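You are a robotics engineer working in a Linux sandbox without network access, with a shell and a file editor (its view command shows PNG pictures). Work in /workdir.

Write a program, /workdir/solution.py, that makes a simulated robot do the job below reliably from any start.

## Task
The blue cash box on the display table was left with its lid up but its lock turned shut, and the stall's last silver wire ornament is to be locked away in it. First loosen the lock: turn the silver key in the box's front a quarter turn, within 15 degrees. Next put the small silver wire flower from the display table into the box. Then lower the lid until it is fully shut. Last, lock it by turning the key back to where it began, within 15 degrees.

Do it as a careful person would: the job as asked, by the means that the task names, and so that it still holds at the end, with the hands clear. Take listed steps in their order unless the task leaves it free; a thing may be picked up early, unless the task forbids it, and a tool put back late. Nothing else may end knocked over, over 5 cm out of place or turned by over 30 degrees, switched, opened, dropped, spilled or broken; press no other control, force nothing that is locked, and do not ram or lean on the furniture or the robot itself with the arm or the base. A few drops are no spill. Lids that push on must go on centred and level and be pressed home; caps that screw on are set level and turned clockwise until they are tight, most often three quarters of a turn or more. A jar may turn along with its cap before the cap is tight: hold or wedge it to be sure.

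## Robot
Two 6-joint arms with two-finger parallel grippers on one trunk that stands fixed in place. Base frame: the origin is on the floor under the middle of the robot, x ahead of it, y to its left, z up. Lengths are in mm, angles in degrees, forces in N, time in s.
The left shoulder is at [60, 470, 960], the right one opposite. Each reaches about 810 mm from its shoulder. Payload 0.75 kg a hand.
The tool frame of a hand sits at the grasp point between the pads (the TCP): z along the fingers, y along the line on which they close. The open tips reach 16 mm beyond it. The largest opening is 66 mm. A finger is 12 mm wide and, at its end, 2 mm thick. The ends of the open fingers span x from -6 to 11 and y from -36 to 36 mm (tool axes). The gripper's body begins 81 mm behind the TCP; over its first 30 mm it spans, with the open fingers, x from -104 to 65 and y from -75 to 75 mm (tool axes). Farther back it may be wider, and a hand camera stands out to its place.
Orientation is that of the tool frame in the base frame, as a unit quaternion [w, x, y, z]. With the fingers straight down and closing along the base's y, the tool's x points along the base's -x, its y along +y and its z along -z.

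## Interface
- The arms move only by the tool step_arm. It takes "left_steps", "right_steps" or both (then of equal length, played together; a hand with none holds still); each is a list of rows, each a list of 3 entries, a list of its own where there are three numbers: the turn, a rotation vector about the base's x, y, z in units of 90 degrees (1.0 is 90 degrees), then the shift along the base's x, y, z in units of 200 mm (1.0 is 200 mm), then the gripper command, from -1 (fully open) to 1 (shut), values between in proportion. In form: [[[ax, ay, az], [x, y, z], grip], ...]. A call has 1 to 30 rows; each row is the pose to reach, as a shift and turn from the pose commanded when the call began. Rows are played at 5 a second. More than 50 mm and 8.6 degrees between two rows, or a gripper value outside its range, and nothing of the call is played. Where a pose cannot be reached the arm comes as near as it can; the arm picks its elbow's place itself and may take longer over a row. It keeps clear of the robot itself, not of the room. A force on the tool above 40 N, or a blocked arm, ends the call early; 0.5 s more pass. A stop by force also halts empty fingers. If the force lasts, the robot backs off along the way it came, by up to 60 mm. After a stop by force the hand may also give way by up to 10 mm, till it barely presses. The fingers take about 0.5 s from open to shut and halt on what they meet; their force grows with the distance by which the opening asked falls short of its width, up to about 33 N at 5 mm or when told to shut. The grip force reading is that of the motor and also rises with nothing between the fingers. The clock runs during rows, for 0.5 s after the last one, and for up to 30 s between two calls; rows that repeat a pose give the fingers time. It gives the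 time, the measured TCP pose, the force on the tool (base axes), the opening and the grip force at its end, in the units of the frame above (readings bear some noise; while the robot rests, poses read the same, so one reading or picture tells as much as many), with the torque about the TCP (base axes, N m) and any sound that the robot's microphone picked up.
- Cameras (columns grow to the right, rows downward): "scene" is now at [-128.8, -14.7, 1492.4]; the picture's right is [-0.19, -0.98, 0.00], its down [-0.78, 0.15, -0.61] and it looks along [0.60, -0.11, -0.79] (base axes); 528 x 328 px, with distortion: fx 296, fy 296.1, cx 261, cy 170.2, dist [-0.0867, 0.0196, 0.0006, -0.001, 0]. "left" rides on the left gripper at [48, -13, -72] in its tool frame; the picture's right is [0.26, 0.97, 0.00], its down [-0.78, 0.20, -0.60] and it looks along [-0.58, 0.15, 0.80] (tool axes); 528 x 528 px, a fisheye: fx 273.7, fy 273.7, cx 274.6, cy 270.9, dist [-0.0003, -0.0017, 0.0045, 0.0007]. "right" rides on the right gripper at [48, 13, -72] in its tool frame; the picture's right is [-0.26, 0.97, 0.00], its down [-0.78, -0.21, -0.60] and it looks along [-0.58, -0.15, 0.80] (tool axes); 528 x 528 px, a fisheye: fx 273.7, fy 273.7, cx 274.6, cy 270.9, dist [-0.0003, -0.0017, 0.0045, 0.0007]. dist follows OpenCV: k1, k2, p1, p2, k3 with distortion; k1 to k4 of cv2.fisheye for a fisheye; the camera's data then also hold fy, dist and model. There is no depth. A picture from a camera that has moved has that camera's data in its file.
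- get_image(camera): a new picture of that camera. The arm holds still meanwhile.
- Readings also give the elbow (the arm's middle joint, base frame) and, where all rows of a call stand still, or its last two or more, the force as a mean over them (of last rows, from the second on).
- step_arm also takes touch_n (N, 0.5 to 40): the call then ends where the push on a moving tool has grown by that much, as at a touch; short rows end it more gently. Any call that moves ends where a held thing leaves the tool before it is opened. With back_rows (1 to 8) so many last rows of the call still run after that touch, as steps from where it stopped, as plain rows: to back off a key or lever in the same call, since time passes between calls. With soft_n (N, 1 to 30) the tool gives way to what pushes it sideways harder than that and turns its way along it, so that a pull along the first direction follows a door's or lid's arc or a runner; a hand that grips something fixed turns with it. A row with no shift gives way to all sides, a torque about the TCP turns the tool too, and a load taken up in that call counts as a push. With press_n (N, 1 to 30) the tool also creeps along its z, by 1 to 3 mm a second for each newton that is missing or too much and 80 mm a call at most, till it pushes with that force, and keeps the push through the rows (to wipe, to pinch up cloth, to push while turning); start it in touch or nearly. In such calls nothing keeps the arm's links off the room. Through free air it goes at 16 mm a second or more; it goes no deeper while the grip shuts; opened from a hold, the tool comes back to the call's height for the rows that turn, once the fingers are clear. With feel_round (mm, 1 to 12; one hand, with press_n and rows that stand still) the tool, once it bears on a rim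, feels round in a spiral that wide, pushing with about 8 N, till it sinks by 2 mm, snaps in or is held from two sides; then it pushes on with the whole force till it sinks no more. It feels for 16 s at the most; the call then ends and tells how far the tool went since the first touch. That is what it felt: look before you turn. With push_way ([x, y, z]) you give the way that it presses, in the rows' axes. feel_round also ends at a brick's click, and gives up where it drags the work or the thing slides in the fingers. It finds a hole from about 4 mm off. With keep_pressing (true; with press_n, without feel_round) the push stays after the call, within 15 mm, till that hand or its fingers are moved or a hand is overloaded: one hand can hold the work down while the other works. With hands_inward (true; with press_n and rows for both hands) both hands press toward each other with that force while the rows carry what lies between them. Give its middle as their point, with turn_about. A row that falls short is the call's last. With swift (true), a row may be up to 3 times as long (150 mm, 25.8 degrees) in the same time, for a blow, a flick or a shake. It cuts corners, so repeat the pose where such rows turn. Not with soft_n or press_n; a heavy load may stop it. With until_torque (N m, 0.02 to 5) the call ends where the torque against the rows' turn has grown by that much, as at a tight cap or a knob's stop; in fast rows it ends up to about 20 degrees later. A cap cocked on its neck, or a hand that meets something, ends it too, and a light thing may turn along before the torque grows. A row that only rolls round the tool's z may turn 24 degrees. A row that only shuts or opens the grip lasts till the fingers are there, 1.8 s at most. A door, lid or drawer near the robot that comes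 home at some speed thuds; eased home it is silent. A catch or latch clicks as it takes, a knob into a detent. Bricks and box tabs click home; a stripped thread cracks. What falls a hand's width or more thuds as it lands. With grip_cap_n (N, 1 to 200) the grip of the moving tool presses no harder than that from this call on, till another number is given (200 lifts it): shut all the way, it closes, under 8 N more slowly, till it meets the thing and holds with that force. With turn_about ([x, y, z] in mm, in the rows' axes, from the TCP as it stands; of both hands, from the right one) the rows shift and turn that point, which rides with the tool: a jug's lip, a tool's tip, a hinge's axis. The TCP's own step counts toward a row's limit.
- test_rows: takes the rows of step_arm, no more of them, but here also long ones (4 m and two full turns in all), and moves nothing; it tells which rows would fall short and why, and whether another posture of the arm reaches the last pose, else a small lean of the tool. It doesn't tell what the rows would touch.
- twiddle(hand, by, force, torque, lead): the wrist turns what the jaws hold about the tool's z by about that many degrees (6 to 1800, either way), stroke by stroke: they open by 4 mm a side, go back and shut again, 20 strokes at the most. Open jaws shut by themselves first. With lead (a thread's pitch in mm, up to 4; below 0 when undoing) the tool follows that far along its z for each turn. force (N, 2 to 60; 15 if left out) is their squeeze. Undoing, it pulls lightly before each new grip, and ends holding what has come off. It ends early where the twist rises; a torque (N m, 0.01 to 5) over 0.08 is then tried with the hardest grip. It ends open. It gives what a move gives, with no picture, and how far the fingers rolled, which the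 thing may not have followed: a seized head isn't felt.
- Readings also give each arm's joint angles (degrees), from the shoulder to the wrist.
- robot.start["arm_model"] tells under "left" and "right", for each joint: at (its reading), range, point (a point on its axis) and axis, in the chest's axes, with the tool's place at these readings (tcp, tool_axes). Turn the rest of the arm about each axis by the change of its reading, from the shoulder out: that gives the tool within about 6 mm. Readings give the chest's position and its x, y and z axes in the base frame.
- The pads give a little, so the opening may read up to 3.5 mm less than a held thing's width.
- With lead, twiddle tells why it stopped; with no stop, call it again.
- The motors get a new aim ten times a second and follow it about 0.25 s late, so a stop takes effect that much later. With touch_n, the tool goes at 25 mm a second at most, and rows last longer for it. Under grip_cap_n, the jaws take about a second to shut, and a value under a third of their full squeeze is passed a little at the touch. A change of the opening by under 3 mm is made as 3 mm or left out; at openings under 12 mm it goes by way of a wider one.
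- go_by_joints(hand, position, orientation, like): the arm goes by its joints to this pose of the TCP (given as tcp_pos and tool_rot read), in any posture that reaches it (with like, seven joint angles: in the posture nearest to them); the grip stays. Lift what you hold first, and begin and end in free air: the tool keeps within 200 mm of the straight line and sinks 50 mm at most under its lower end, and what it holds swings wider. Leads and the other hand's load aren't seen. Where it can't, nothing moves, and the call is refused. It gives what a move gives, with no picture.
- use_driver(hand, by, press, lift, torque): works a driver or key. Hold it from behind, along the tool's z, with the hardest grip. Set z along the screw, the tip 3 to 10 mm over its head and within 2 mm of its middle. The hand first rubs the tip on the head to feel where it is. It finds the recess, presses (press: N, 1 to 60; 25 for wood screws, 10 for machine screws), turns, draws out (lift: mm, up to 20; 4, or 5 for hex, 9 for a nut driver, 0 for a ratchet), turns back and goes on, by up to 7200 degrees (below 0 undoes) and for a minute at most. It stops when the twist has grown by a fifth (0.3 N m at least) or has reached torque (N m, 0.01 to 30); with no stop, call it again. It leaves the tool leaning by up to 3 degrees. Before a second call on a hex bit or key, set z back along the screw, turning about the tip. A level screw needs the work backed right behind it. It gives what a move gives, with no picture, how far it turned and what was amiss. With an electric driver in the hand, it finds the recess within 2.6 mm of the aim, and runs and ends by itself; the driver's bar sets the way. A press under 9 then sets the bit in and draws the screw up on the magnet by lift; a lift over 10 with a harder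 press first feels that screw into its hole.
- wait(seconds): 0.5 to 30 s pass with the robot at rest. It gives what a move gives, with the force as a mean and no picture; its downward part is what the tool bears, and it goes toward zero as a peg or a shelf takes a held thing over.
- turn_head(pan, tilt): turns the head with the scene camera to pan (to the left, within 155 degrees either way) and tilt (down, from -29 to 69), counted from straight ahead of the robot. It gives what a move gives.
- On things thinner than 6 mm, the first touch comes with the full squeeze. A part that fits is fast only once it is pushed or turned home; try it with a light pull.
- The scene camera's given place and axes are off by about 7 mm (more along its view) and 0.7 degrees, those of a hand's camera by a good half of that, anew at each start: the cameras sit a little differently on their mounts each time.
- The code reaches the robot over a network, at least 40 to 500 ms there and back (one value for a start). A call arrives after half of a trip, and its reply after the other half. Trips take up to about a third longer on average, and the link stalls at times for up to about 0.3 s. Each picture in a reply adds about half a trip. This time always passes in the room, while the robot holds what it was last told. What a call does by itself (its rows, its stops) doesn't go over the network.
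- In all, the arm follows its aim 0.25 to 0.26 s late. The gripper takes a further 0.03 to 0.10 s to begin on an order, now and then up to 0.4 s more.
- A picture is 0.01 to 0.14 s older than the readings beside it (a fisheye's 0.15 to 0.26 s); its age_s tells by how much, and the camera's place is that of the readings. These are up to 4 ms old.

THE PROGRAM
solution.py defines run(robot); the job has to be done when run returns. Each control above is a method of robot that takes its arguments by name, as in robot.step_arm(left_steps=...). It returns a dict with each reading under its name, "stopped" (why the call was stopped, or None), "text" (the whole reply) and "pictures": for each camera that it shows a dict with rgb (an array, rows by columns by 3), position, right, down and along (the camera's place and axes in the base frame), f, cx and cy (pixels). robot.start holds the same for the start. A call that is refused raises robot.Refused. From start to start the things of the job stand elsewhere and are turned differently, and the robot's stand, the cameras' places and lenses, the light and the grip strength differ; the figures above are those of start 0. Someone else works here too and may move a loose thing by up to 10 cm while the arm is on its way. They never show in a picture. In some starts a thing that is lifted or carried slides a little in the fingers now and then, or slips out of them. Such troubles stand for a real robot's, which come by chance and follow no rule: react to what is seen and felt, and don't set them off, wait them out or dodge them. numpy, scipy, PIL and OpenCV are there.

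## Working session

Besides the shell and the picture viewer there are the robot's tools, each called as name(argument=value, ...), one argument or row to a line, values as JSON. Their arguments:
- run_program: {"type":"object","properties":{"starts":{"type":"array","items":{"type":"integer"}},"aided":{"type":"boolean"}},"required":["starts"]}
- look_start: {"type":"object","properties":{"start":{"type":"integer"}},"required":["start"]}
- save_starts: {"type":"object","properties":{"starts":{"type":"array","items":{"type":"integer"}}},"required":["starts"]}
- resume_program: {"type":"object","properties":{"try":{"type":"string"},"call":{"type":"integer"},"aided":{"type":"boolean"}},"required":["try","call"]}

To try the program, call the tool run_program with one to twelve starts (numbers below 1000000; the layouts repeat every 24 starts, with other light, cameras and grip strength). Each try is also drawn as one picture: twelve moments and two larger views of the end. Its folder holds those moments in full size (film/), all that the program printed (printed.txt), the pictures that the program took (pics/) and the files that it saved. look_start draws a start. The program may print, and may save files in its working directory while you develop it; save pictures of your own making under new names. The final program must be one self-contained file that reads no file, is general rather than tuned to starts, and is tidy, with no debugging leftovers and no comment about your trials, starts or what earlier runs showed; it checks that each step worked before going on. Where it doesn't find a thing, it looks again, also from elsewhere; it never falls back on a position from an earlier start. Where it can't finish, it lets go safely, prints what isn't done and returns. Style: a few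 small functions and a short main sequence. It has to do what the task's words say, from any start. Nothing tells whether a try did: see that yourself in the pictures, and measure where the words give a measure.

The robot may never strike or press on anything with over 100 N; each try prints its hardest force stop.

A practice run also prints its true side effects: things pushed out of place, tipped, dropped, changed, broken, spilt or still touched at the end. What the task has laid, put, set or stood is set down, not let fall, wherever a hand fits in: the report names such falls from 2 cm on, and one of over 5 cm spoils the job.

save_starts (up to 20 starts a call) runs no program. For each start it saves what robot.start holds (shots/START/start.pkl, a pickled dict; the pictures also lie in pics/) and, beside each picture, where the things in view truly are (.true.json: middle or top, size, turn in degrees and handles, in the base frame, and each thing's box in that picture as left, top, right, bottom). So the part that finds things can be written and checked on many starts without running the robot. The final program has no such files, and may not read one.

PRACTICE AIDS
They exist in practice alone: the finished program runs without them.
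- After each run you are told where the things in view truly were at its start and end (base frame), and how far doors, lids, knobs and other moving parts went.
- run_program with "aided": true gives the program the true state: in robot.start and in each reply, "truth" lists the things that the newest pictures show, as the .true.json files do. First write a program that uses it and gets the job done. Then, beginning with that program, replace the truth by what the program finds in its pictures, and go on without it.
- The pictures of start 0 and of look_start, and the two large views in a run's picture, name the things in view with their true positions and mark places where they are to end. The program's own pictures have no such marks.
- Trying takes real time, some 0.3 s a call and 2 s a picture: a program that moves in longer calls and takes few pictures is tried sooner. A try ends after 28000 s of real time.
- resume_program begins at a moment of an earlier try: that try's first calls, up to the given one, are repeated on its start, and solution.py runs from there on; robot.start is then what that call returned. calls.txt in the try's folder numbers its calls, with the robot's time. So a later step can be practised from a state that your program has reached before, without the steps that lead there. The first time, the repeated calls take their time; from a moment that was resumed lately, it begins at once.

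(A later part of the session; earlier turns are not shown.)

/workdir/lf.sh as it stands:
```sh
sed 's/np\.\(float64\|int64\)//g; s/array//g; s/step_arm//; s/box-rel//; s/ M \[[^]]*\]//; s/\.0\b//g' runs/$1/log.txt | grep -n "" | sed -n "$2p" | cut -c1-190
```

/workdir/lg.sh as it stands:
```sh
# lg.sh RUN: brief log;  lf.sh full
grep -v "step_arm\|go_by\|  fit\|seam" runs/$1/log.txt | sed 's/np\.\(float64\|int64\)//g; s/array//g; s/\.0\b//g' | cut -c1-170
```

```bash
cd /workdir && r=$(ls runs | tail -1); echo $r; sed -n '/MSG Putting/,/key_angle/p' runs/$r/log.txt | sed "s/, ' roses.*//" | cut -c1-220 | head -70;  sh lg.sh $r | grep "plan_\|MSG\|locate"; grep -c thud runs/$r/log.txt
```

```text
036_start359
MSG Putting the flower in: the inside of the box is out of reach
  [93.6] r step_arm  box-rel [-324.6   87.2  254.9] q [  51.   12.   91.  -13.   54. -151.] w 18.6 0.2 F [11. 13.  3.] M [-0.2  0.3 -0.1]  
  [96.9] r go_by_joints  box-rel [-548.9   28.   303.5] q [ 38. -14. 108.   0.  87.  37.] w 18.6 0.1 F [10.  9.  4.] M [ 0.1 -0.4  0. ]  
  [99.3] r step_arm {'grip_cap_n': 200} box-rel [-549.2   27.7  303.5] q [ 38. -14. 108.   0.  87.  37.] w 65.8 0.0 F [1. 0. 0.] M [ 0.1 -0.2 -0. ]  
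  locate [700.1  59.6 740. ] 43.4 105.0 (1.3s)
  > plan_key ('right', 19, 39, array([ 0.3, -0.9, -0. ])) (0.2s)
  [104.4] r go_by_joints  box-rel [-205.6   35.9  135.7] q [ 49.  38.  84. -62.  26. -11.] w 65.8 0.0 F [-11. -13.   3.] M [-0.2  0.  -0.3]  
  photo 12
    TRUTH {'ox key': [89.0], 'flower': [[608.0, -103.0, 762.0], -147.0, 0], 'sh box': [[692.0, 47.0, 768.0], -47.0, 0], 'ox lid': [105.0]
    fit [-5.4 -5.6  7.  -0.1 -0.7  0. ] 198 0.8
    fit [-5.2 -5.4  7.1 -0.1 -0.7  0. ] 204 0.83
  [106.2] r step_arm {'grip_cap_n': 200} box-rel [-194.1   38.1  135.7] q [ 49.  38.  83. -62.  26. -11.] w 29.8 0.1 F [-10. -13.   4.] M [0.2 0.  0.2]  
  [107.3] r step_arm  box-rel [-174.1   22.2   79.1] q [ 47.  47.  78. -72.  23.  -1.] w 29.8 0.2 F [-11. -12.   8.] M [-0.2 -0.1 -0.4]  
  photo 13
    TRUTH {'ox key': [89.0], 'flower': [[608.0, -103.0, 762.0], -147.0, 0], 'sh box': [[692.0, 47.0, 768.0], -47.0, 0], 'ox lid': [105.0]
    fit [-0.9 -1.   0.4 -0.1  0.1 -0.2] 152 0.8
    fit [-0.9 -1.   0.4 -0.1  0.1 -0.2] 149 0.78
  [108.9] r step_arm  box-rel [-148.3   16.8   58.1] q [ 46.  54.  69. -68.  23.  -6.] w 29.8 0.0 F [-12. -12.   7.] M [-0.2 -0.  -0.3]  
  photo 14
    TRUTH {'ox key': [89.0], 'flower': [[608.0, -103.0, 762.0], -147.0, 0], 'sh box': [[692.0, 47.0, 768.0], -47.0, 0], 'ox lid': [105.0]
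    fit [-0.7 -0.3 -0.3 -0.   0.  -0.1] 133 0.72
    fit [-0.8 -0.3 -0.3 -0.   0.1 -0.1] 134 0.73
  [110.7] r step_arm  box-rel [-130.1    7.4   44. ] q [ 45.  59.  62. -64.  23. -11.] w 29.8 0.0 F [-15. -15.   7.] M [ 0.2 -0.1  0.3]  
  photo 15
    TRUTH {'ox key': [89.0], 'flower': [[608.0, -103.0, 762.0], -147.0, 0], 'sh box': [[692.0, 47.0, 768.0], -47.0, 0], 'ox lid': [105.0]
    fit [ 0.2  0.4  2.1  0.1 -0.1  0.1] 133 0.8
    fit [ 0.2  0.4  2.1  0.1 -0.1  0.1] 133 0.8
  [112.5] r step_arm  box-rel [-123.     4.4   37.6] q [ 45.  61.  58. -59.  24. -16.] w 29.8 0.0 F [-15. -17.   8.] M [ 0.2 -0.1  0.3]  
  [115.0] r step_arm {'grip_cap_n': 15} box-rel [-122.6    2.5   36.3] q [ 45.  61.  58. -60.  24. -16.] w 9.6 13.6 F [-4. -3.  4.] M [ 0.1 -0.1  0. ]  
  [118.0] r step_arm  box-rel [-123.2   44.3   36.3] q [ 50.  63.  54. -59.  32. -11.] w 0.0 16.8 F [-4. -3.  1.] M [-0.  -0.1  0. ] stopped in row 10 (right hand): the held thing left the tool; the commanded pose is now
  [119.8] r step_arm {'grip_cap_n': 200} box-rel [-123.5   44.5   35.8] q [ 50.  63.  54. -59.  32. -11.] w 30.1 0.0 F [-3. -2.  0.] M [-0.  -0.1  0. ]  
  [121.1] r step_arm  box-rel [-146.9   56.2   69.8] q [ 52.  54.  66. -65.  32.  -4.] w 30.1 0.1 F [16. 18. -9.] M [-0.1  0.  -0.2]  
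MSG Putting the flower in: the right hand was stopped (stopped in row 10 (right hand): the held thing left the tool; the commanded pose is now the measured one)
  [123.2] r step_arm  box-rel [-256.6  163.9  190.3] q [ 67.  28.  90. -63.  44.   3.] w 30.1 0.1 F [ 8. 17. -4.] M [0.2 0.2 0.2]  
  [125.4] r go_by_joints  box-rel [-548.6   27.1  304.4] q [ 38. -14. 108.  -0.  87.  37.] w 30.1 0.0 F [9. 9. 3.] M [ 0.2 -0.3  0. ]  
  [127.6] r step_arm {'grip_cap_n': 200} box-rel [-549.6   27.   304.1] q [ 38. -14. 108.  -0.  87.  37.] w 65.9 0.1 F [-0.  2.  0.] M [ 0.1 -0.2  0. ]  
  locate [699.1  72.7 740. ] 38.7 105.0 (1.2s)
  [133.7] r go_by_joints  box-rel [-268.5  -26.   190.6] q [  45.   28.   81.  -27.   46. -130.] w 65.9 0.1 F [-12. -13.   1.] M [-0.2  0.3 -0.3]  
  photo 16
    TRUTH {'ox key': [90.0], 'flower': [[608.0, -103.0, 762.0], -147.0, 0], 'sh box': [[692.0, 60.0, 768.0], -52.0, 0], 'ox lid': [105.0]
    fit [ 7.5 -7.2  4.4  0.5  0.3 -0.4] 144 0.87
    fit [ 7.5 -7.2  4.3  0.5  0.3 -0.4] 144 0.87
  > find_flower (array([618. , -89.5, 740. ]), -150, 1.0, 0.82) (1.8s)
  [137.3] r step_arm  box-rel [-245.9 -120.7  199.8] q [  34.   29.   78.  -20.   42. -145.] w 65.9 0.1 F [-15. -10.  -1.] M [-0.3  0.2 -0.1]  
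  photo 17
    TRUTH {'ox key': [90.0], 'flower': [[608.0, -103.0, 762.0], -147.0, 0], 'sh box': [[692.0, 60.0, 768.0], -52.0, 0], 'ox lid': [105.0]
  clutter 1861 3
  > plan_pick [16. 48. 66.] (0.4s)
  [139.5] r step_arm  box-rel [-226.1  -49.8  195.8] q [  42.   30.   82.  -32.   34. -132.] w 65.9 0.0 F [4. 4. 6.] M [-0.2  0.2 -0.2]  
  [140.9] r step_arm  box-rel [-231.3  -50.9  103.5] q [  42.   37.   88.  -49.   24. -113.] w 65.9 0.0 F [4. 4. 5.] M [-0.2  0.1 -0.3]  
  photo 18
    TRUTH {'ox key': [90.0], 'flower': [[608.0, -103.0, 762.0], -147.0, 0], 'sh box': [[692.0, 60.0, 768.0], -52.0, 0], 'ox lid': [105.0]
  > find_flower (array([616.1, -91. , 746. ]), -154, 1.0, 0.84) (0.2s)
  [142.6] r step_arm  box-rel [-201.6  -58.1   76.4] q [  40.   45.   79.  -44.   24. -120.] w 65.9 0.1 F [-14. -13.   5.] M [ 0.2 -0.2  0.2]  
  photo 19
    TRUTH {'ox key': [90.0], 'flower': [[608.0, -103.0, 762.0], -147.0, 0], 'sh box': [[692.0, 60.0, 768.0], -52.0, 0], 'ox lid': [105.0]
  > find_flower (array([618.3, -90.8, 740. ]), -150, 1.0, 0.85) (0.2s)
  [144.1] r step_arm  box-rel [-199.2  -62.7   69.8] q [  40.   46.   78.  -44.   24. -120.] w 65.9 0.0 F [-14. -10.   6.] M [-0.3  0.1 -0.3]  
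  [145.4] r step_arm  box-rel [-175.   -74.2   34.3] q [  39.   54.   69.  -42.   24. -123.] w 65.9 0.0 F [-14. -13.   6.] M [-0.2  0.  -0.1]  
  photo 20
    TRUTH {'ox key': [90.0], 'flower': [[608.0, -103.0, 762.0], -147.0, 0], 'sh box': [[692.0, 60.0, 768.0], -52.0, 0], 'ox lid': [105.0]
  > find_flower (array([617.3, -91.8, 740. ]), -146, 1.0, 0.88) (0.2s)
  [147.0] r step_arm  box-rel [-169.3  -74.8   42. ] q [  39.   54.   67.  -40.   24. -125.] w 65.9 0.1 F [-6. -6.  4.] M [-0.   0.1 -0.1]  
  [148.0] r step_arm  box-rel [-172.7  -73.9   36.1] q [  39.   54.   68.  -42.   23. -123.] w 65.9 0.2 F [14. 12. -5.] M [-0.2  0.2 -0.3]  
  [152.1] r step_arm {'grip_cap_n': 12} box-rel [-173.2  -74.1   36. ] q [  39.   54.   68.  -42.   23. -122.] w 8.3 12.9 F [ 6.  4. -0.] M [-0.   0.1 -0.1]  
  > plan_release (array([725.3,  19.7, 780.4]), 29, 49, inf) (0.3s)
  > plan_aside None (4.2s)
  photo 21
    TRUTH {'ox key': [90.0], 'flower': [[608.0, -102.0, 763.0], -158.0, 0], 'sh box': [[692.0, 60.0, 768.0], -52.0, 0], 'ox lid': [105.0]
  [158.5] r step_arm {'grip_cap_n': 200} box-rel [-173.   -73.5   36.5] q [  39.   54.   68.  -42.   23. -122.] w 20.2 0.0 F [-3. -2.  0.] M [ 0.2 -0.2  0.2]  
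  locate [698.3  58.7 740. ] 42.5 105 (1.4s)
  > plan_key ('right', 19, 39, ([-0.5, -0.4, -0.7])) (0.2s)
  locate [700.2  59.6 740. ] 43.4 105 (1.2s)
  > plan_pick [28. 65. 66.] (0.3s)
  > plan_release (([722.7, -29.6, 787. ]), 36, 65, inf) (0.3s)
  > plan_aside None (4.3s)
MSG Putting the flower in: the inside of the box is out of reach
  locate [700.1  59.6 740. ] 43.4 105 (1.3s)
  > plan_key ('right', 19, 39, ([ 0.3, -0.9, -0. ])) (0.2s)
MSG Putting the flower in: the right hand was stopped (stopped in row 10 (right hand): the held thing left the tool; the commanded pose is now the measured one)
  locate [699.1  72.7 740. ] 38.7 105 (1.2s)
  > plan_pick [16. 48. 66.] (0.4s)
  > plan_release (([725.3,  19.7, 780.4]), 29, 49, inf) (0.3s)
  > plan_aside None (4.2s)
MSG Putting the flower in: the inside of the box is out of reach
  locate [699.1  72.6 740. ] 38.7 105 (1.3s)
  > plan_key ('right', 23, 39, ([ 0.4, -0.9, -0. ])) (0.2s)
  locate [678.3  84.  740. ] 29.2 105 (1.3s)
  > plan_pick [22. 56. 66.] (0.4s)
  > plan_release (([669.6, -25.5, 796.5]), 31, 34, (11.5)) (2.5s)
  locate [677.6  84.  740. ] 29.1 105 (1.3s)
  > plan_lid ((14, 108, -40, 40), -28) (0.4s)
  locate [677.5  83.1 740. ] 29.8 0 (5.1s)
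  locate [677.6  83.1 740. ] 29.8 0 (1.2s)
  > plan_key ('right', 30, 39, ([ 0.5, -0.9, -0. ])) (0.2s)
1
```

```bash
cd /workdir && ls && cat mk.sh && wc -l dev/*.py && cat dev/f_main.py
```

```text
boxmoves.pkl
dev
dev_v1
dev_v2
dev_v3
dev_v4
dev_v5
far.pkl
fingerfit.pkl
fingerobs.pkl
fm.pkl
fm2.pkl
inside0.pkl
inside1.pkl
inside_maps.pkl
keyset.pkl
kin.py
lf.sh
lg.sh
mk.sh
mkset.py
mont.py
moves.py
o1
o2
picks.py
pics
reg.pkl
runs
set.pkl
shots
show_truth.py
solution.py
start0
sub.py
t1.py
t10.py
t11.py
t12.py
t13.py
t14.py
t15.py
t16.py
t17.py
t18.py
t19.py
t2.py
t20.py
t21.py
t22.py
t23.py
t24.py
t25.py
t26.py
t27.py
t28.py
t29.py
t3.py
t30.py
t31.py
t32.py
t33.py
t34.py
t35.py
t36.py
t37.py
t38.py
t39.py
t4.py
t40.py
t41.py
t42.py
t43.py
t44.py
t45.py
t46.py
t47.py
t48.py
t49.py
t5.py
t50.py
t51.py
t52.py
t53.py
t54.py
t55.py
t56.py
t6.py
t60.py
t61.py
t62.py
t63.py
t64.py
t65.py
t66.py
t67.py
t68.py
t69.py
t7.py
t70.py
t71.py
t72.py
t73.py
t74.py
t75.py
t76.py
t77.py
t78.py
t79.py
t8.py
t80.py
t81.py
t82.py
t82b.py
t83.py
t84.py
t85.py
t86.py
t87.py
t88.py
t89.py
t9.py
t90.py
t91.py
t92.py
t93.py
t94.py
view
vox.pkl
# mk.sh [final]: builds solution.py
if [ "$1" = final ]; then cat dev/a_geom.py dev/b_pic.py dev/c_find.py dev/d_arm.py dev/e_plan.py dev/f_main.py > solution.py
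else cat dev/a_geom.py dev/b_pic.py dev/c_find.py dev/d_arm.py dev/e_plan.py dev/f_main.py dev/dbg.py $1 > solution.py; fi
  151 dev/a_geom.py
  303 dev/b_pic.py
   87 dev/c_find.py
  287 dev/d_arm.py
  186 dev/d_arm_old.py
   86 dev/dbg.py
    8 dev/e0.py
   30 dev/e1.py
   11 dev/e2.py
   19 dev/e3.py
    7 dev/e4.py
   28 dev/e5.py
   10 dev/e6.py
   15 dev/e7.py
  210 dev/e_plan.py
  270 dev/f_main.py
   23 dev/hk1.py
   16 dev/hk2.py
    9 dev/hk3.py
    4 dev/hk4.py
   14 dev/hk5.py
   16 dev/hk6.py
   13 dev/hk7.py
   44 dev/lib0.py
   18 dev/tl.py
   52 dev/vis0.py
 1917 total


# ---------------------------------------------------------------- the steps

def park(hand):
    """Takes the hand up and back to where it is out of the scene camera's view."""
    rest = pose([280, 300 * hand.side, 1050], tool_axes(-Z, -X))
    if hand.tool[0, 3] > 400:
        up = raised(hand.tool, np.clip(950 - hand.tool[2, 3], 0, 80))
        with suppress(Failure):
            hand.move(pose(-20 * X) @ up, pose([400 - up[0, 3], 0, 30]) @ up, stride=40)
    hand.shift, hand.lean = np.zeros(3), np.eye(3)
    if distance(hand.tool, rest) > 60:
        hand.travel(rest)
    hand.set_grip(OPENING)


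def approach(hand, target, distances):
    """Nears a pose at the box along the fingers, looking at each of these distances."""
    for way in distances:
        hand.move(drawn_back(target, way), stride=15 + way / 4)
        hand.look()
        hand.settle(drawn_back(target, way), within=4 + way / 20)


def roll_to_click(hand, start, goal):
    """Rolls the key to near its goal, and on in small steps till the lock clicks; tells whether it did."""
    step = 8 if goal else -8
    hand.try_move(hand.tool @ pose(axes=turn(Z * (start - goal + 3 * step))), until_torque=0.4)
    hand.clicked = False
    for _ in range(6):
        if not hand.clicked:
            hand.try_move(hand.tool @ pose(axes=turn(-Z * step)), until_torque=0.4)
    return hand.clicked


def draw_back(hand, box):
    """With the key in the fingers, slides the box up to 4 cm back toward the place that it was pushed from."""
    hold = inverse(box.pose) @ hand.tool
    places = [place for place in in_steps([box.pose, box.home], 5)[:9] if hand.room_along([place @ hold]) > 1]
    box.pulls += 1
    if places:
        hand.move(places[-1] @ hold, stride=5)
        box.pose = places[-1]


def turn_key(hands, box, goal, draw_first=False):
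    hand, grip = plan_key(hands, box, goal)
    hand.travel(raised(drawn_back(grip, 110), 40))
    picture = hand.look()
    if goal == 0 and not is_shut(picture, hand.to_camera() @ box.pose):
        raise Failure("the lid is not fully shut")
    hand.set_grip(30)
    try:
        approach(hand, grip, (70, 35, 12))
        hand.move(grip, stride=6)  # ending forward, the joints' play lets the hand stand firm against the pinch
        hand.settle(grip, within=4)
        hand.set_grip(0, force=15)
        held = 1 < hand.opening < 16
        if held and draw_first:
            draw_back(hand, box)
        clicked = held and roll_to_click(hand, box.key, goal)
    finally:
        hand.set_grip(30)
        hand.try_move(drawn_back(hand.tool, 40), stride=15)
    seen = key_angle(hand.look(insist=False), hand.to_camera() @ box.pose)
    box.key = goal if abs(seen - goal) < (30 if clicked else 8) else seen
    if box.key != goal:
        raise Failure("the key has not turned all the way")


def shows_flower_inside(picture, hand, box):
    """Tells whether the hand's newest picture shows the box, and the flower in it."""
    return hand.blind_way == 0 and wire_inside(picture, hand.to_camera(), box.pose) > 125


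def survey(box, flower):
    """Looks for the flower round the box; gives the hand that saw it and its view, or None if it lies in the box."""
    last_seen = [] if flower.pose is None else [spot_under(flower.pose)[:2]]
    for hand in flower.hands:
        around = [[box.front + ahead, box.pose[1, 3] + hand.side * aside]
                  for ahead, aside in ((30, 225), (-20, 50), (30, 370), (90, 260))]
        for spot in (np.append(place, TABLE_Z) for place in last_seen + around):
            if view_of(hand, spot) is None:
                continue
            hand.travel(view_of(hand, spot))
            view = hand.look(insist=False), hand.to_camera()
            if flower.carried and shows_flower_inside(view[0], hand, box):
                return None
            rest = find_flower(*view, spot, 120, 0.55)
            if rest is not None:
                flower.pose = rest
                return hand, view
        park(hand)
    raise Failure("the flower is nowhere to be seen")


def find_obstacles(hand, box, spot, views):
    """Points on the box and on what else stands round the spot, which the hand also looks at from right above."""
    above = view_of(hand, spot * [0, 1, 1] + [min(spot[0] + 110, 690), 65 * hand.side, 0])
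    if above is not None:
        hand.travel(above)
        views = views + [(hand.photograph(), hand.to_camera())]
    return np.vstack([find_clutter(views, spot, box), box.edges()])


def pick_flower(hand, flower, bearing, pitch, opening):
    """Nears the flower, looking at it anew on the way, and pinches it."""
    hand.move(flower_approach(flower_grip(flower.pose, bearing, pitch))[0])
    for way in (90, 45, 0):
        hand.move(drawn_back(flower_grip(flower.pose, bearing, pitch), way), stride=15 + way / 4)
        spot = spot_under(flower.pose)
        rest = find_flower(hand.photograph(), hand.to_camera(), spot, 0, 0.45, range(-12, 13, 3))
        if rest is None or np.linalg.norm(spot_under(rest) - spot) > 15 + way / 4:
            raise Failure("the flower is not where it was")
        flower.pose = rest
        hand.set_grip(opening if way < 90 else OPENING)
        hand.settle(drawn_back(flower_grip(rest, bearing, pitch), way), within=2 + way / 15)
    hand.set_grip(0, force=12)
    if hand.opening < 1:
        raise Failure("the fingers have missed the flower")
    flat = bearing + (90 if hand.opening > 20 else 0)
    flower.pose = turn_about(hold_point(rest), Z * (flat - bearing_of(rest[:3, 0]))) @ rest


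def set_inside(hand, release, gap):
    """Carries the flower over the box's rim and down to its floor; takes it back if that cannot be done."""
    grip = hand.tool
    try:
        hand.move(raised(grip, 72), stride=15)
        approach(hand, raised(release, 65 - gap), (30, 0))
    except Failure:
        if hand.holding:
            hand.move(raised(grip, 80), raised(grip, 2), stride=15)
        raise
    hand.follow([release], stride=12)


def carry_flower(hand, other, box, flower, obstacles):
    """Takes the held flower into the box, or else along the table to where a hand can get a better hold of it."""
    grip = hand.tool
    release, gap = plan_release(hand, box, grip, flower.pose)
    takers = [other] if gap > 12 and not flower.handed_over else []
    if hand.opening > 20:  # held by its edges, it may tip out of the fingers
        takers.append(hand)
    for taker in takers:
        move = plan_aside(hand, taker, box, grip, flower.pose, obstacles)
        if move is not None:
            hand.move(raised(grip, 10), raised(move @ grip, 10), move @ grip, stride=15)
            flower.pose = move @ flower.pose
            if taker is other:
                flower.hands, flower.handed_over = [other, hand], True
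            return
    if gap > (16 if box.may_be_drawn_back() else 42):
        raise OutOfReach("the inside of the box is out of reach")
    flower.carried = True
    set_inside(hand, release, gap)


def stow_flower(box, flower):
    scene = box.photograph()
    seen = survey(box, flower)
    if seen is None:
        return
    hand, view = seen
    other = next(other for other in flower.hands if other is not hand)
    obstacles = find_obstacles(hand, box, spot_under(flower.pose), [view, (scene, inverse(scene.place))])
    way = plan_pick(hand, flower.pose, obstacles)
    if way is None:
        flower.hands = [other, hand]
        raise Failure(f"the flower is out of the {hand.name} hand's reach")
    try:
        pick_flower(hand, flower, *way)
        carry_flower(hand, other, box, flower, obstacles)
    finally:
        hand.set_grip(min(OPENING, hand.opening + LET_GO))
        hand.try_move(raised(hand.tool, 45), raised(drawn_back(hand.tool, 50), 65), stride=18)
    hand.set_grip(OPENING)
    if not (flower.carried and shows_flower_inside(hand.look(insist=False), hand, box)):
        raise Failure("the flower is not in the box yet")


def slip_out(hand, box, axes):
    """Lowers the finger that bears the lid's lip aslant past the box's rim, farther out where it lands on it."""
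    for x in (-86, -92, -98):
        above, below = (pose(apply(box.pose, tip), axes) @ pose(Y * OPENING / 2 - TIP)
                        for tip in ([x, LIP_HOLD, 66], [x - 10, LIP_HOLD, 47]))
        hand.follow([above], stride=4)
        for step in in_steps([above, below], 4)[1:]:
            hand.follow([step], stride=1)
            lag = (hand.tool - step)[2, 3]
            if lag > 7:
                break
        else:
            return
        hand.move(raised(hand.tool, 2 * lag + 3), stride=5)


def lower_lid(hand, box):
    """Draws the lid over and lowers it on one finger. The lid will block the view, so the hand looks beforehand."""
    arc = lid_arc(box, *plan_lid(hand, box))
    hand.travel(raised(arc[-1], 50))
    hand.move(drawn_back(arc[-1], 55))
    hand.look()
    correction = hand.shift, hand.lean
    hand.move(raised(hand.tool, 60))
    hand.travel(drawn_back(arc[0], 110))
    approach(hand, arc[0], (100, 50))
    box.possible_lids = [0, 80, 92, LID_OPEN]
    try:
        hand.follow(arc[:1], stride=7)
        hand.follow(arc[1:6], stride=15)
        hand.shift, hand.lean = correction
        hand.follow(arc[6:], stride=12)
        slip_out(hand, box, arc[-1][:3, :3])
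    finally:
        hand.try_move(drawn_back(hand.tool, 35), stride=8)
    hand.move(drawn_back(hand.tool, 45))


def shut_lid(hand, box):
    if box.lid:
        lower_lid(hand, box)
        park(hand)
        box.search()
    if box.lid:
        raise Failure("the lid has not come down")
    box.possible_lids = [0]


def start_afresh(hands, box):
    for hand in hands:
        park(hand)
    box.search()


def attempt(name, step, hands, box):
    """Tries a step, each time from rest and after a new look at the box; tells whether it worked."""
    too_far = False
    for _ in range(8):
        try:
            start_afresh(hands, box)
            if too_far and box.may_be_drawn_back():
                turn_key(hands, box, 90, draw_first=True)
                start_afresh(hands, box)
            step()
            return True
        except Failure as trouble:
            too_far = isinstance(trouble, OutOfReach)
            print(f"{name}: {trouble}")
    return False


def run(robot):
    box = Box(robot)
    hands = left, right = Hand(robot, "left", box), Hand(robot, "right", box)
    flower = Flower([right, left])
    for hand in hands:
        hand.calibrate(robot.start["pictures"][hand.name])
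    steps = [("Unlocking the box", lambda: turn_key(hands, box, 90)),
             ("Putting the flower in", lambda: stow_flower(box, flower)),
             ("Shutting the lid", lambda: shut_lid(left, box)),
             ("Locking the box", lambda: turn_key(hands, box, 0))]
    while steps and attempt(*steps[0], hands, box):
        steps.pop(0)
    for hand in hands:
        with suppress(Failure):
            park(hand)
    for name, _ in steps:
        print("Not done:", name)
```

```bash
cd /workdir && cat dev/a_geom.py dev/d_arm.py
```

```text
"""Unlock the cash box, put the wire flower in, lower the lid and lock the box again.

The arms' readings are several degrees off, so every approach is steered by the hand's camera: the camera is
placed on the hand by the outline of the fingers, and the hand is placed in the room by the outline of the box.
Poses are 4 x 4 matrices; lengths are in mm and angles in degrees.
"""
from contextlib import suppress
from itertools import product

import cv2
import numpy as np
from scipy import ndimage
from scipy.optimize import differential_evolution, least_squares
from scipy.spatial.transform import Rotation

X, Y, Z = np.eye(3)
TABLE_Z = 740.0
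OPENING, LET_GO = 66.0, 12.0  # the gripper's widest opening, and how far it opens to free the pinched flower
MARGIN = 15.0  # how far the gripper should stay from what it isn't to touch
PLAY = np.array([0.17, 1.2, 0.45, 0.2, 0.2, 0.2])  # how far each joint trails its command

# The box's frame: origin under its middle, x from the key to the hinge, y to the left, z up.
BOX_LOW, BOX_HIGH = np.array([-85.0, -125.0, 0.0]), np.array([85.0, 125.0, 52.8])
FLOOR = 3.0
HINGE = np.array([85.0, 0.0, 54.0])
LID_LOW, LID_HIGH = np.array([-170.0, -125.0, -1.2]), np.array([0.0, 125.0, 30.0])  # from the hinge, when shut
LIP_LOW, LIP_HIGH = np.array([-184.0, -35.0, 3.5]), np.array([-170.0, 35.0, 7.5])
LID_OPEN = 105.0
LIP_HOLD = 27.0  # how far from its middle a finger bears the lip, so as to miss the key
SEAM = np.array([-85.0, 0.0, 53.5])
KEY = np.array([-85.0, 0.0, 30.0])  # where the key's axis meets the box's front
PLATE_RADIUS, PLATE_HEIGHT = 10.5, 3.3
BOW = np.array([[-13.0, 0, -11], [-35, 0, -11], [-35, 0, 11], [-13, 0, 11]])  # the corners of the upright key's bow
BOW_THICKNESS = 2.4

# The flower's frame: origin under its foot, x along its flat head. A petal is a loop from the bead, given by its
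# tip, its width and its bulge. The flower rests on its foot or on either side.
FLOWER_MIDDLE, FOOT_RADIUS = np.array([0.0, 0.0, 24.0]), 20.4
BEAD = np.array([2.0, 0.2, 29.6])
PETALS = np.array([[[0.1, 1.8, -25.6], [10.4, 0.3, -5.6], [-1.5, -5.8, -0.5]],
                   [[24.1, 0.7, -9.7], [1.9, -4.8, 6.9], [0.0, -4.8, -16.1]],
                   [[12.5, -3.4, 9.4], [-0.1, -0.1, 9.1], [-1.9, 10.5, 13.3]],
                   [[-20.4, 2.9, 9.9], [-6.3, -0.6, -5.1], [1.1, -21.4, -18.1]],
                   [[-25.5, -1.9, -14.8], [-0.9, -4.4, -5.1], [3.7, 11.0, -3.4]]])
FLOWER_TILTS = (0, 115, -115)
FLOWER_BLOCK = [[-24, -26, -12], [30, 26, 38]]  # the space that it takes in the tool frame when held

# A finger in the tool frame, y counted outward from half the opening: its outline as the hand's camera sees it,
# and further points that enclose the rest of it.
FINGER_OUTLINE = np.array([[15.4, 17.8, -20.0], [7.9, 2.3, 16.5], [7.9, 0.1, 16.5], [-1.7, 0.0, 16.3],
                           [-24.0, 6.25, -45.0]])
FINGER_HULL = np.array([[29.0, 3.0, -46.0], [29.0, 32.0, -46.0], [26.0, 32.0, -70.0], [-28.0, 6.0, -75.0]])
FINGER_SECTIONS = np.array([[-70, -28, 26, 32], [-46, -24, 29, 32], [-20, -15, 15.4, 18], [16.5, -1.7, 7.9, 2.3]])
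GRIPPER_BLOCKS = [[[-22, -75, -92], [22, 75, -70]], [[22, -33, -88], [65, 33, -62]],
                  [[-104, -21, -125], [-60, 21, -85]], [[-60, -35, -200], [40, 35, -92]]]
TIP = np.array([3.0, 0.0, 16.4])
POSTURE = np.array([50.0, 35.0, 80.0, -55.0, 50.0, -80.0])  # the joints of either arm over the table, roughly
LOWEST = np.array([-180, -180, -180, -180, -180, -220])  # joints count from here, so no reach needs a full roll


class Failure(Exception):
    """A step could not be done."""


class OutOfReach(Failure):
    """The box stands too far away for a step."""


# ---------------------------------------------------------------- geometry

def unit(v):
    return v / np.linalg.norm(v, axis=-1, keepdims=True)


def pose(position=(0, 0, 0), axes=np.eye(3)):
    matrix = np.eye(4)
    matrix[:3, :3], matrix[:3, 3] = axes, position
    return matrix


def turn(vector):
    return Rotation.from_rotvec(vector, degrees=True).as_matrix()


def turn_between(a, b):
    """The rotation vector that takes pose a's axes to pose b's."""
    return Rotation.from_matrix(b[:3, :3] @ a[:3, :3].T).as_rotvec(degrees=True)


def distance(a, b):
    """How far two poses are apart, a degree counting as a millimetre."""
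    return np.hypot(np.linalg.norm((a - b)[:3, 3]), np.linalg.norm(turn_between(a, b)))


def nudge(six):
    return pose(six[:3], turn(six[3:6]))


def turn_about(point, vector):
    return pose(point) @ pose(axes=turn(vector)) @ pose(-np.asarray(point))


def inverse(matrix):
    return pose(-matrix[:3, :3].T @ matrix[:3, 3], matrix[:3, :3].T)


def apply(matrix, points):
    return np.asarray(points) @ matrix[:3, :3].T + matrix[:3, 3]


def in_steps(poses, stride):
    """The poses, with so many between them that no step is over stride mm or a fifth of that in degrees."""
    steps = [poses[0]]
    for a, b in zip(poses, poses[1:]):
        shift, rotation = (b - a)[:3, 3], turn_between(a, b)
        count = int(np.ceil(max(np.linalg.norm(shift), 5 * np.linalg.norm(rotation), 1e-6) / stride))
        steps += [pose(a[:3, 3] + shift * part, turn(rotation * part) @ a[:3, :3])
                  for part in np.arange(1, count + 1) / count]
    return steps


def tool_axes(along, camera_side):
    z = unit(np.asarray(along, float))
    x = unit(camera_side - z * (z @ camera_side))
    return np.column_stack([x, np.cross(z, x), z])


def heading(bearing, pitch=0.0):
    """The direction with this bearing that points down by pitch."""
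    return turn(Z * bearing) @ turn(Y * pitch) @ X


def bearing_of(vector):
    return np.degrees(np.arctan2(vector[1], vector[0]))


def on_level(origin, rays, height):
    """Where rays meet the level plane at this height."""
    return origin + rays * (height - origin[2]) / rays[..., 2:]


def line_samples(a, b, count):
    """Points along a line, without its ends, and its direction at each."""
    points = a + (b - a) * ((np.arange(count) + 0.5) / count)[:, None]
    return points, np.tile(unit(b - a), (count, 1))


def joined(pieces):
    return tuple(np.concatenate(column) for column in zip(*pieces))


# ---------------------------------------------------------------- the arms

class Kinematics:
    """An arm's joints as robot.start tells them."""
    MOVING = [0, 1, 3, 4, 5, 6]

    def __init__(self, start, name):
        model = start["arm_model"][name]
        chest = pose(start["chest position"], np.array(start["chest axes"]).T)
        self.zero = np.array(model["at"])[self.MOVING]
        self.low, self.high = np.array(model["range"])[self.MOVING].T
        self.points = apply(chest, np.array(model["point"])[self.MOVING])
        self.axes = unit(np.array(model["axis"])[self.MOVING] @ chest[:3, :3].T)
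        self.tool = chest @ pose(model["tcp"], Rotation.from_matrix(np.array(model["tool_axes"]).T).as_matrix())

    def forward(self, joints):
        """The tool's pose, and each joint's point and axis."""
        carried, points, axes = np.eye(4), [], []
        for point, axis, rotation in zip(self.points, self.axes, turn(self.axes * (joints - self.zero)[:, None])):
            points.append(apply(carried, point))
            axes.append(carried[:3, :3] @ axis)
            carried = carried @ pose(point - rotation @ point, rotation)
        return carried @ self.tool, np.array(points), np.array(axes)

    def solve(self, target, near):
        """The joints next to near that reach the pose, or None."""
        joints = np.array(near, float)
        for _ in range(25):
            tool, points, axes = self.forward(joints)
            miss = np.concatenate([target[:3, 3] - tool[:3, 3], 3 * turn_between(tool, target)])
            if np.linalg.norm(miss) < 0.1:
                return joints
            jacobian = np.hstack([np.radians(np.cross(axes, tool[:3, 3] - points)), 3 * axes]).T
            step = np.linalg.solve(jacobian.T @ jacobian + 0.02 * np.eye(6), jacobian.T @ miss)
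            joints += step * min(1.0, 25 / np.abs(step).max())
        return None

    def room(self, joints):
        """How far the joints are from their limits, from a straight elbow and from a straight wrist."""
        if joints is None:
            return -np.inf
        return min((joints - self.low).min(), (self.high - joints).min(), (joints[2] - 32) / 2, (joints[4] - 10) / 2)


class Box:
    """Where the cash box stands, how far its lid is open and how far its key is turned."""

    def __init__(self, robot):
        self.robot, self.pose, self.lid, self.key = robot, None, LID_OPEN, 0
        self.possible_lids = [LID_OPEN]
        self.front = np.inf  # the table reaches at least this near to the robot
        self.home, self.pulls = None, 0  # where it first stood, and how often a hand has drawn it back that way

    def photograph(self):
        return Picture(self.robot.get_image(camera="scene")["pictures"]["scene"])

    def search(self):
        """Finds the box and the angle of its lid with the scene camera."""
        for pan, tilt in ((0, 48), (20, 54), (-20, 54), (0, 35), (45, 48), (-45, 48)):
            self.robot.turn_head(pan=pan, tilt=tilt)
            picture = self.photograph()
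            found, _, lid = max(((*find_box(picture, lid), lid) for lid in self.possible_lids), key=lambda fit: fit[1])
            if found is not None:
                self.pose, self.lid, self.front = found, lid, min(self.front, found[0, 3] - 45)
                self.home = found if self.home is None else self.home
                return
        raise Failure("the box is nowhere to be seen")

    def has_moved(self):
        """Tells whether the box now fits the scene camera's picture much better elsewhere."""
        picture = self.photograph()
        _, count, share = fit_box(picture, lambda six: inverse(picture.place) @ self.pose @ nudge(six), self.lid,
                                  np.array([1, 1, 10, 0.05, 0.05, 0.5]), (8, 5, 3, 2))
        found, fit = find_box(picture, self.lid)
        return found is not None and fit > 1.5 * count * share

    def may_be_drawn_back(self):
        return self.key == 90 and self.lid > 0 and self.pulls < 2 and distance(self.pose, self.home) > 25

    def distance_to(self, spot):
        return np.linalg.norm(np.maximum(np.abs(apply(inverse(self.pose), spot)) - BOX_HIGH, 0))

    def edges(self):
        """Points along the edges of the box, its lid and its key."""
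        return apply(self.pose, np.vstack([block_edges(box_blocks(self.lid))[0], np.linspace(KEY, KEY - 40 * X, 14)]))


class Flower:
    """Where the flower last lay on the table, which hand is to try for it first, and whether it may be in the box."""

    def __init__(self, hands):
        self.pose, self.hands, self.handed_over, self.carried = None, hands, False, False


class Hand:
    """One arm. Its poses are true ones: the readings, corrected by what its camera last saw of the box."""

    def __init__(self, robot, name, box):
        self.robot, self.name, self.box = robot, name, box
        self.side = 1 if name == "left" else -1
        self.state = robot.start
        self.arm = Kinematics(robot.start, name)
        self.shift, self.lean = np.zeros(3), np.eye(3)
        self.blind_way = np.inf  # how far it has gone since it last saw the box
        self.grip = OPENING
        self.slack = np.zeros(6)
        self.mount, self.clicked, self.holding = None, False, False

    def read(self, what):
        return np.array(self.state[f"{self.name}_{what}"])

    @property
    def reading(self):
        return pose(self.read("tcp_pos"), Rotation.from_quat(np.roll(self.read("tool_rot"), -1)).as_matrix())

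    @property
    def tool(self):
        reading = self.reading
        return pose(reading[:3, 3] + self.shift, self.lean @ reading[:3, :3])

    @property
    def joints(self):
        return self.read("joint angles")[Kinematics.MOVING]

    @property
    def opening(self):
        return float(self.read("gripper_width"))

    def as_read(self, target):
        return pose(target[:3, 3] - self.shift, self.lean.T @ target[:3, :3])

    def joints_for(self, target):
        """The joints that reach the pose with the elbow up and the wrist bent down, or None."""
        joints = self.arm.solve(self.as_read(target), POSTURE)
        if joints is not None and joints[4] < 0:
            joints[3:] = joints[3:] * [1, -1, 1] + [180, 0, 180]
        return None if joints is None else (joints - LOWEST) % 360 + LOWEST

    def room_along(self, path):
        """The least room that the joints have on the way through these poses."""
        joints = self.joints_for(path[0])
        room = self.arm.room(joints)
        for step in path[1:]:
            if joints is None:
                break
            joints = self.arm.solve(self.as_read(step), joints)
            room = min(room, self.arm.room(joints))
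        return room

    def call(self, control, **arguments):
        try:
            reply = getattr(self.robot, control)(**arguments)
        except self.robot.Refused as refusal:
            raise Failure(f"the {self.name} arm refuses a move ({refusal})")
        before = self.reading
        self.state = {**self.state, **reply}
        self.blind_way += distance(before, self.reading)
        self.clicked |= "click" in reply["text"]
        self.holding &= "held thing left" not in reply["text"]
        return reply["stopped"]

    def take_up_play(self, change):
        """A joint trails its command by its play, on the side that it last came from."""
        self.slack = np.clip(self.slack + 10 * change, -PLAY, PLAY)

    def aims(self, path):
        """The commands that take the tool along the path in spite of the play; the first is the present one."""
        joints, tool = self.joints, self.tool
        origin = self.arm.forward(joints)[0]
        aims = [self.arm.forward(joints + self.slack)[0]]
        for step in path:
            rotation = turn(self.lean.T @ turn_between(tool, step))
            reached = self.arm.solve(pose((origin + step - tool)[:3, 3], rotation @ origin[:3, :3]), joints)
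            if reached is None:
                raise Failure(f"the {self.name} hand cannot reach where it should go")
            self.take_up_play(reached - joints)
            joints = reached
            aims.append(self.arm.forward(joints + self.slack)[0])
        return aims

    def play(self, aims, **options):
        """Plays a row for each aim after the first; gives why the arm was stopped, if it was."""
        for first in range(0, len(aims) - 1, 30):
            rows = [[(turn_between(aims[first], aim) / 90).tolist(), ((aim - aims[first])[:3, 3] / 200).tolist(),
                     1 - 2 * self.grip / OPENING] for aim in aims[first + 1:first + 31]]
            stopped = self.call("step_arm", **{f"{self.name}_steps": rows}, **options)
            if stopped:
                return stopped
        return None

    def try_move(self, *targets, stride=30.0, **options):
        """Goes in straight lines through the poses; gives why the arm was stopped, if it was."""
        aims = self.aims(in_steps([self.tool, *targets], stride)[1:])
        return self.play(in_steps(aims, 42), **options)

    def move(self, *targets, stride=30.0):
        stopped = self.try_move(*targets, stride=stride)
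        if stopped:
            raise Failure(f"the {self.name} hand was stopped ({stopped})")

    def follow(self, path, stride):
        """Goes along the path, and on from the nearest pose where the joints' friction was taken for a push."""
        for _ in range(2):
            if not self.try_move(*path, stride=stride):
                return
            path = path[np.argmin([distance(self.tool, step) for step in path]):]
        self.move(*path, stride=stride)

    def settle(self, target, within=2.0):
        """Makes up for what the joints' friction has left of the way."""
        for _ in range(3):
            if distance(self.tool, target) > within:
                self.move(target)
        if distance(self.tool, target) > within + 15:
            raise Failure(f"the {self.name} hand does not get to where it should go")

    def travel(self, target):
        """Goes through free air to the pose: by the joints where the tool has to turn far."""
        before, joints, aim = self.joints, self.joints_for(target), self.as_read(target)
        if self.arm.room(joints) < 0:
            raise Failure(f"the {self.name} hand cannot reach where it should go")
        if np.abs(joints - before).max() < 45:
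            return self.move(target, stride=40)
        self.call("go_by_joints", hand=self.name, position=aim[:3, 3].tolist(), like=np.insert(joints, 2, 0).tolist(),
                  orientation=np.roll(Rotation.from_matrix(aim[:3, :3]).as_quat(), 1).tolist())
        self.take_up_play(self.joints - before)

    def set_grip(self, opening, force=200):
        if opening != self.grip:
            self.grip, self.holding = opening, opening == 0
            for _ in range(3):
                stopped = self.play([pose()] * (3 if opening else 6), grip_cap_n=force)
                if not stopped and (opening or self.read("grasp_force") > force / 2):
                    break

    def calibrate(self, data):
        """Places the camera on the hand by a picture of the open fingers, if it shows them well."""
        picture = Picture(data)
        mount, share = find_mount(picture, inverse(self.reading) @ picture.place, self.opening)
        if share > 0.7:
            self.mount = mount

    def photograph(self):
        data = self.robot.get_image(camera=self.name)["pictures"][self.name]
        if self.mount is None:
            self.calibrate(data)
        if self.mount is None:
            raise Failure(f"the {self.name} hand's camera does not show the fingers")
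        picture = Picture(data)
        hide_gripper(picture, self.mount, self.opening)
        return picture

    def to_camera(self):
        """From the room to this hand's camera."""
        return inverse(self.tool @ self.mount)

    def match_box(self, picture):
        """The tool's pose with which the box lies right in the picture, or None."""
        tool, doubt = self.tool, np.interp(self.blind_way, [50, 150], [0.3, 1])

        def fit(spread, reaches):
            return fit_box(picture, lambda six: inverse(tool @ nudge(six) @ self.mount) @ self.box.pose, self.box.lid,
                           np.repeat(spread, 3), reaches)

        near = fit((2 + 4 * doubt, 2 * doubt), (18, 10, 6, 3, 2))
        far = fit((14.0, 5.0), (50, 30, 18, 10, 6, 3, 2))
        six, count, share = far if far[1] * far[2] > (1 + 0.1 / doubt) * near[1] * near[2] else near
        tool = tool @ nudge(six)
        shift, lean = (tool - self.reading)[:3, 3], turn_between(self.reading, tool)
        likely = np.linalg.norm(shift) < 55 and np.linalg.norm(lean) < 12
        return tool if likely and share > 0.55 and count * share > 26 else None

    def look(self, insist=True):
        """Corrects the hand's pose by the box in a new picture; gives the picture.

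        A large correction may mean that the box has been moved, which the scene camera decides.
        """
        picture = self.photograph()
        tool = self.match_box(picture)
        if (tool is None or distance(tool, self.tool) > 18) and self.box.has_moved():
            raise Failure("the box has been moved")
        if tool is not None:
            self.shift, self.lean = (tool - self.reading)[:3, 3], tool[:3, :3] @ self.reading[:3, :3].T
            self.blind_way = 0.0
        elif insist:
            raise Failure(f"the {self.name} hand's camera does not find the box")
        return picture
```

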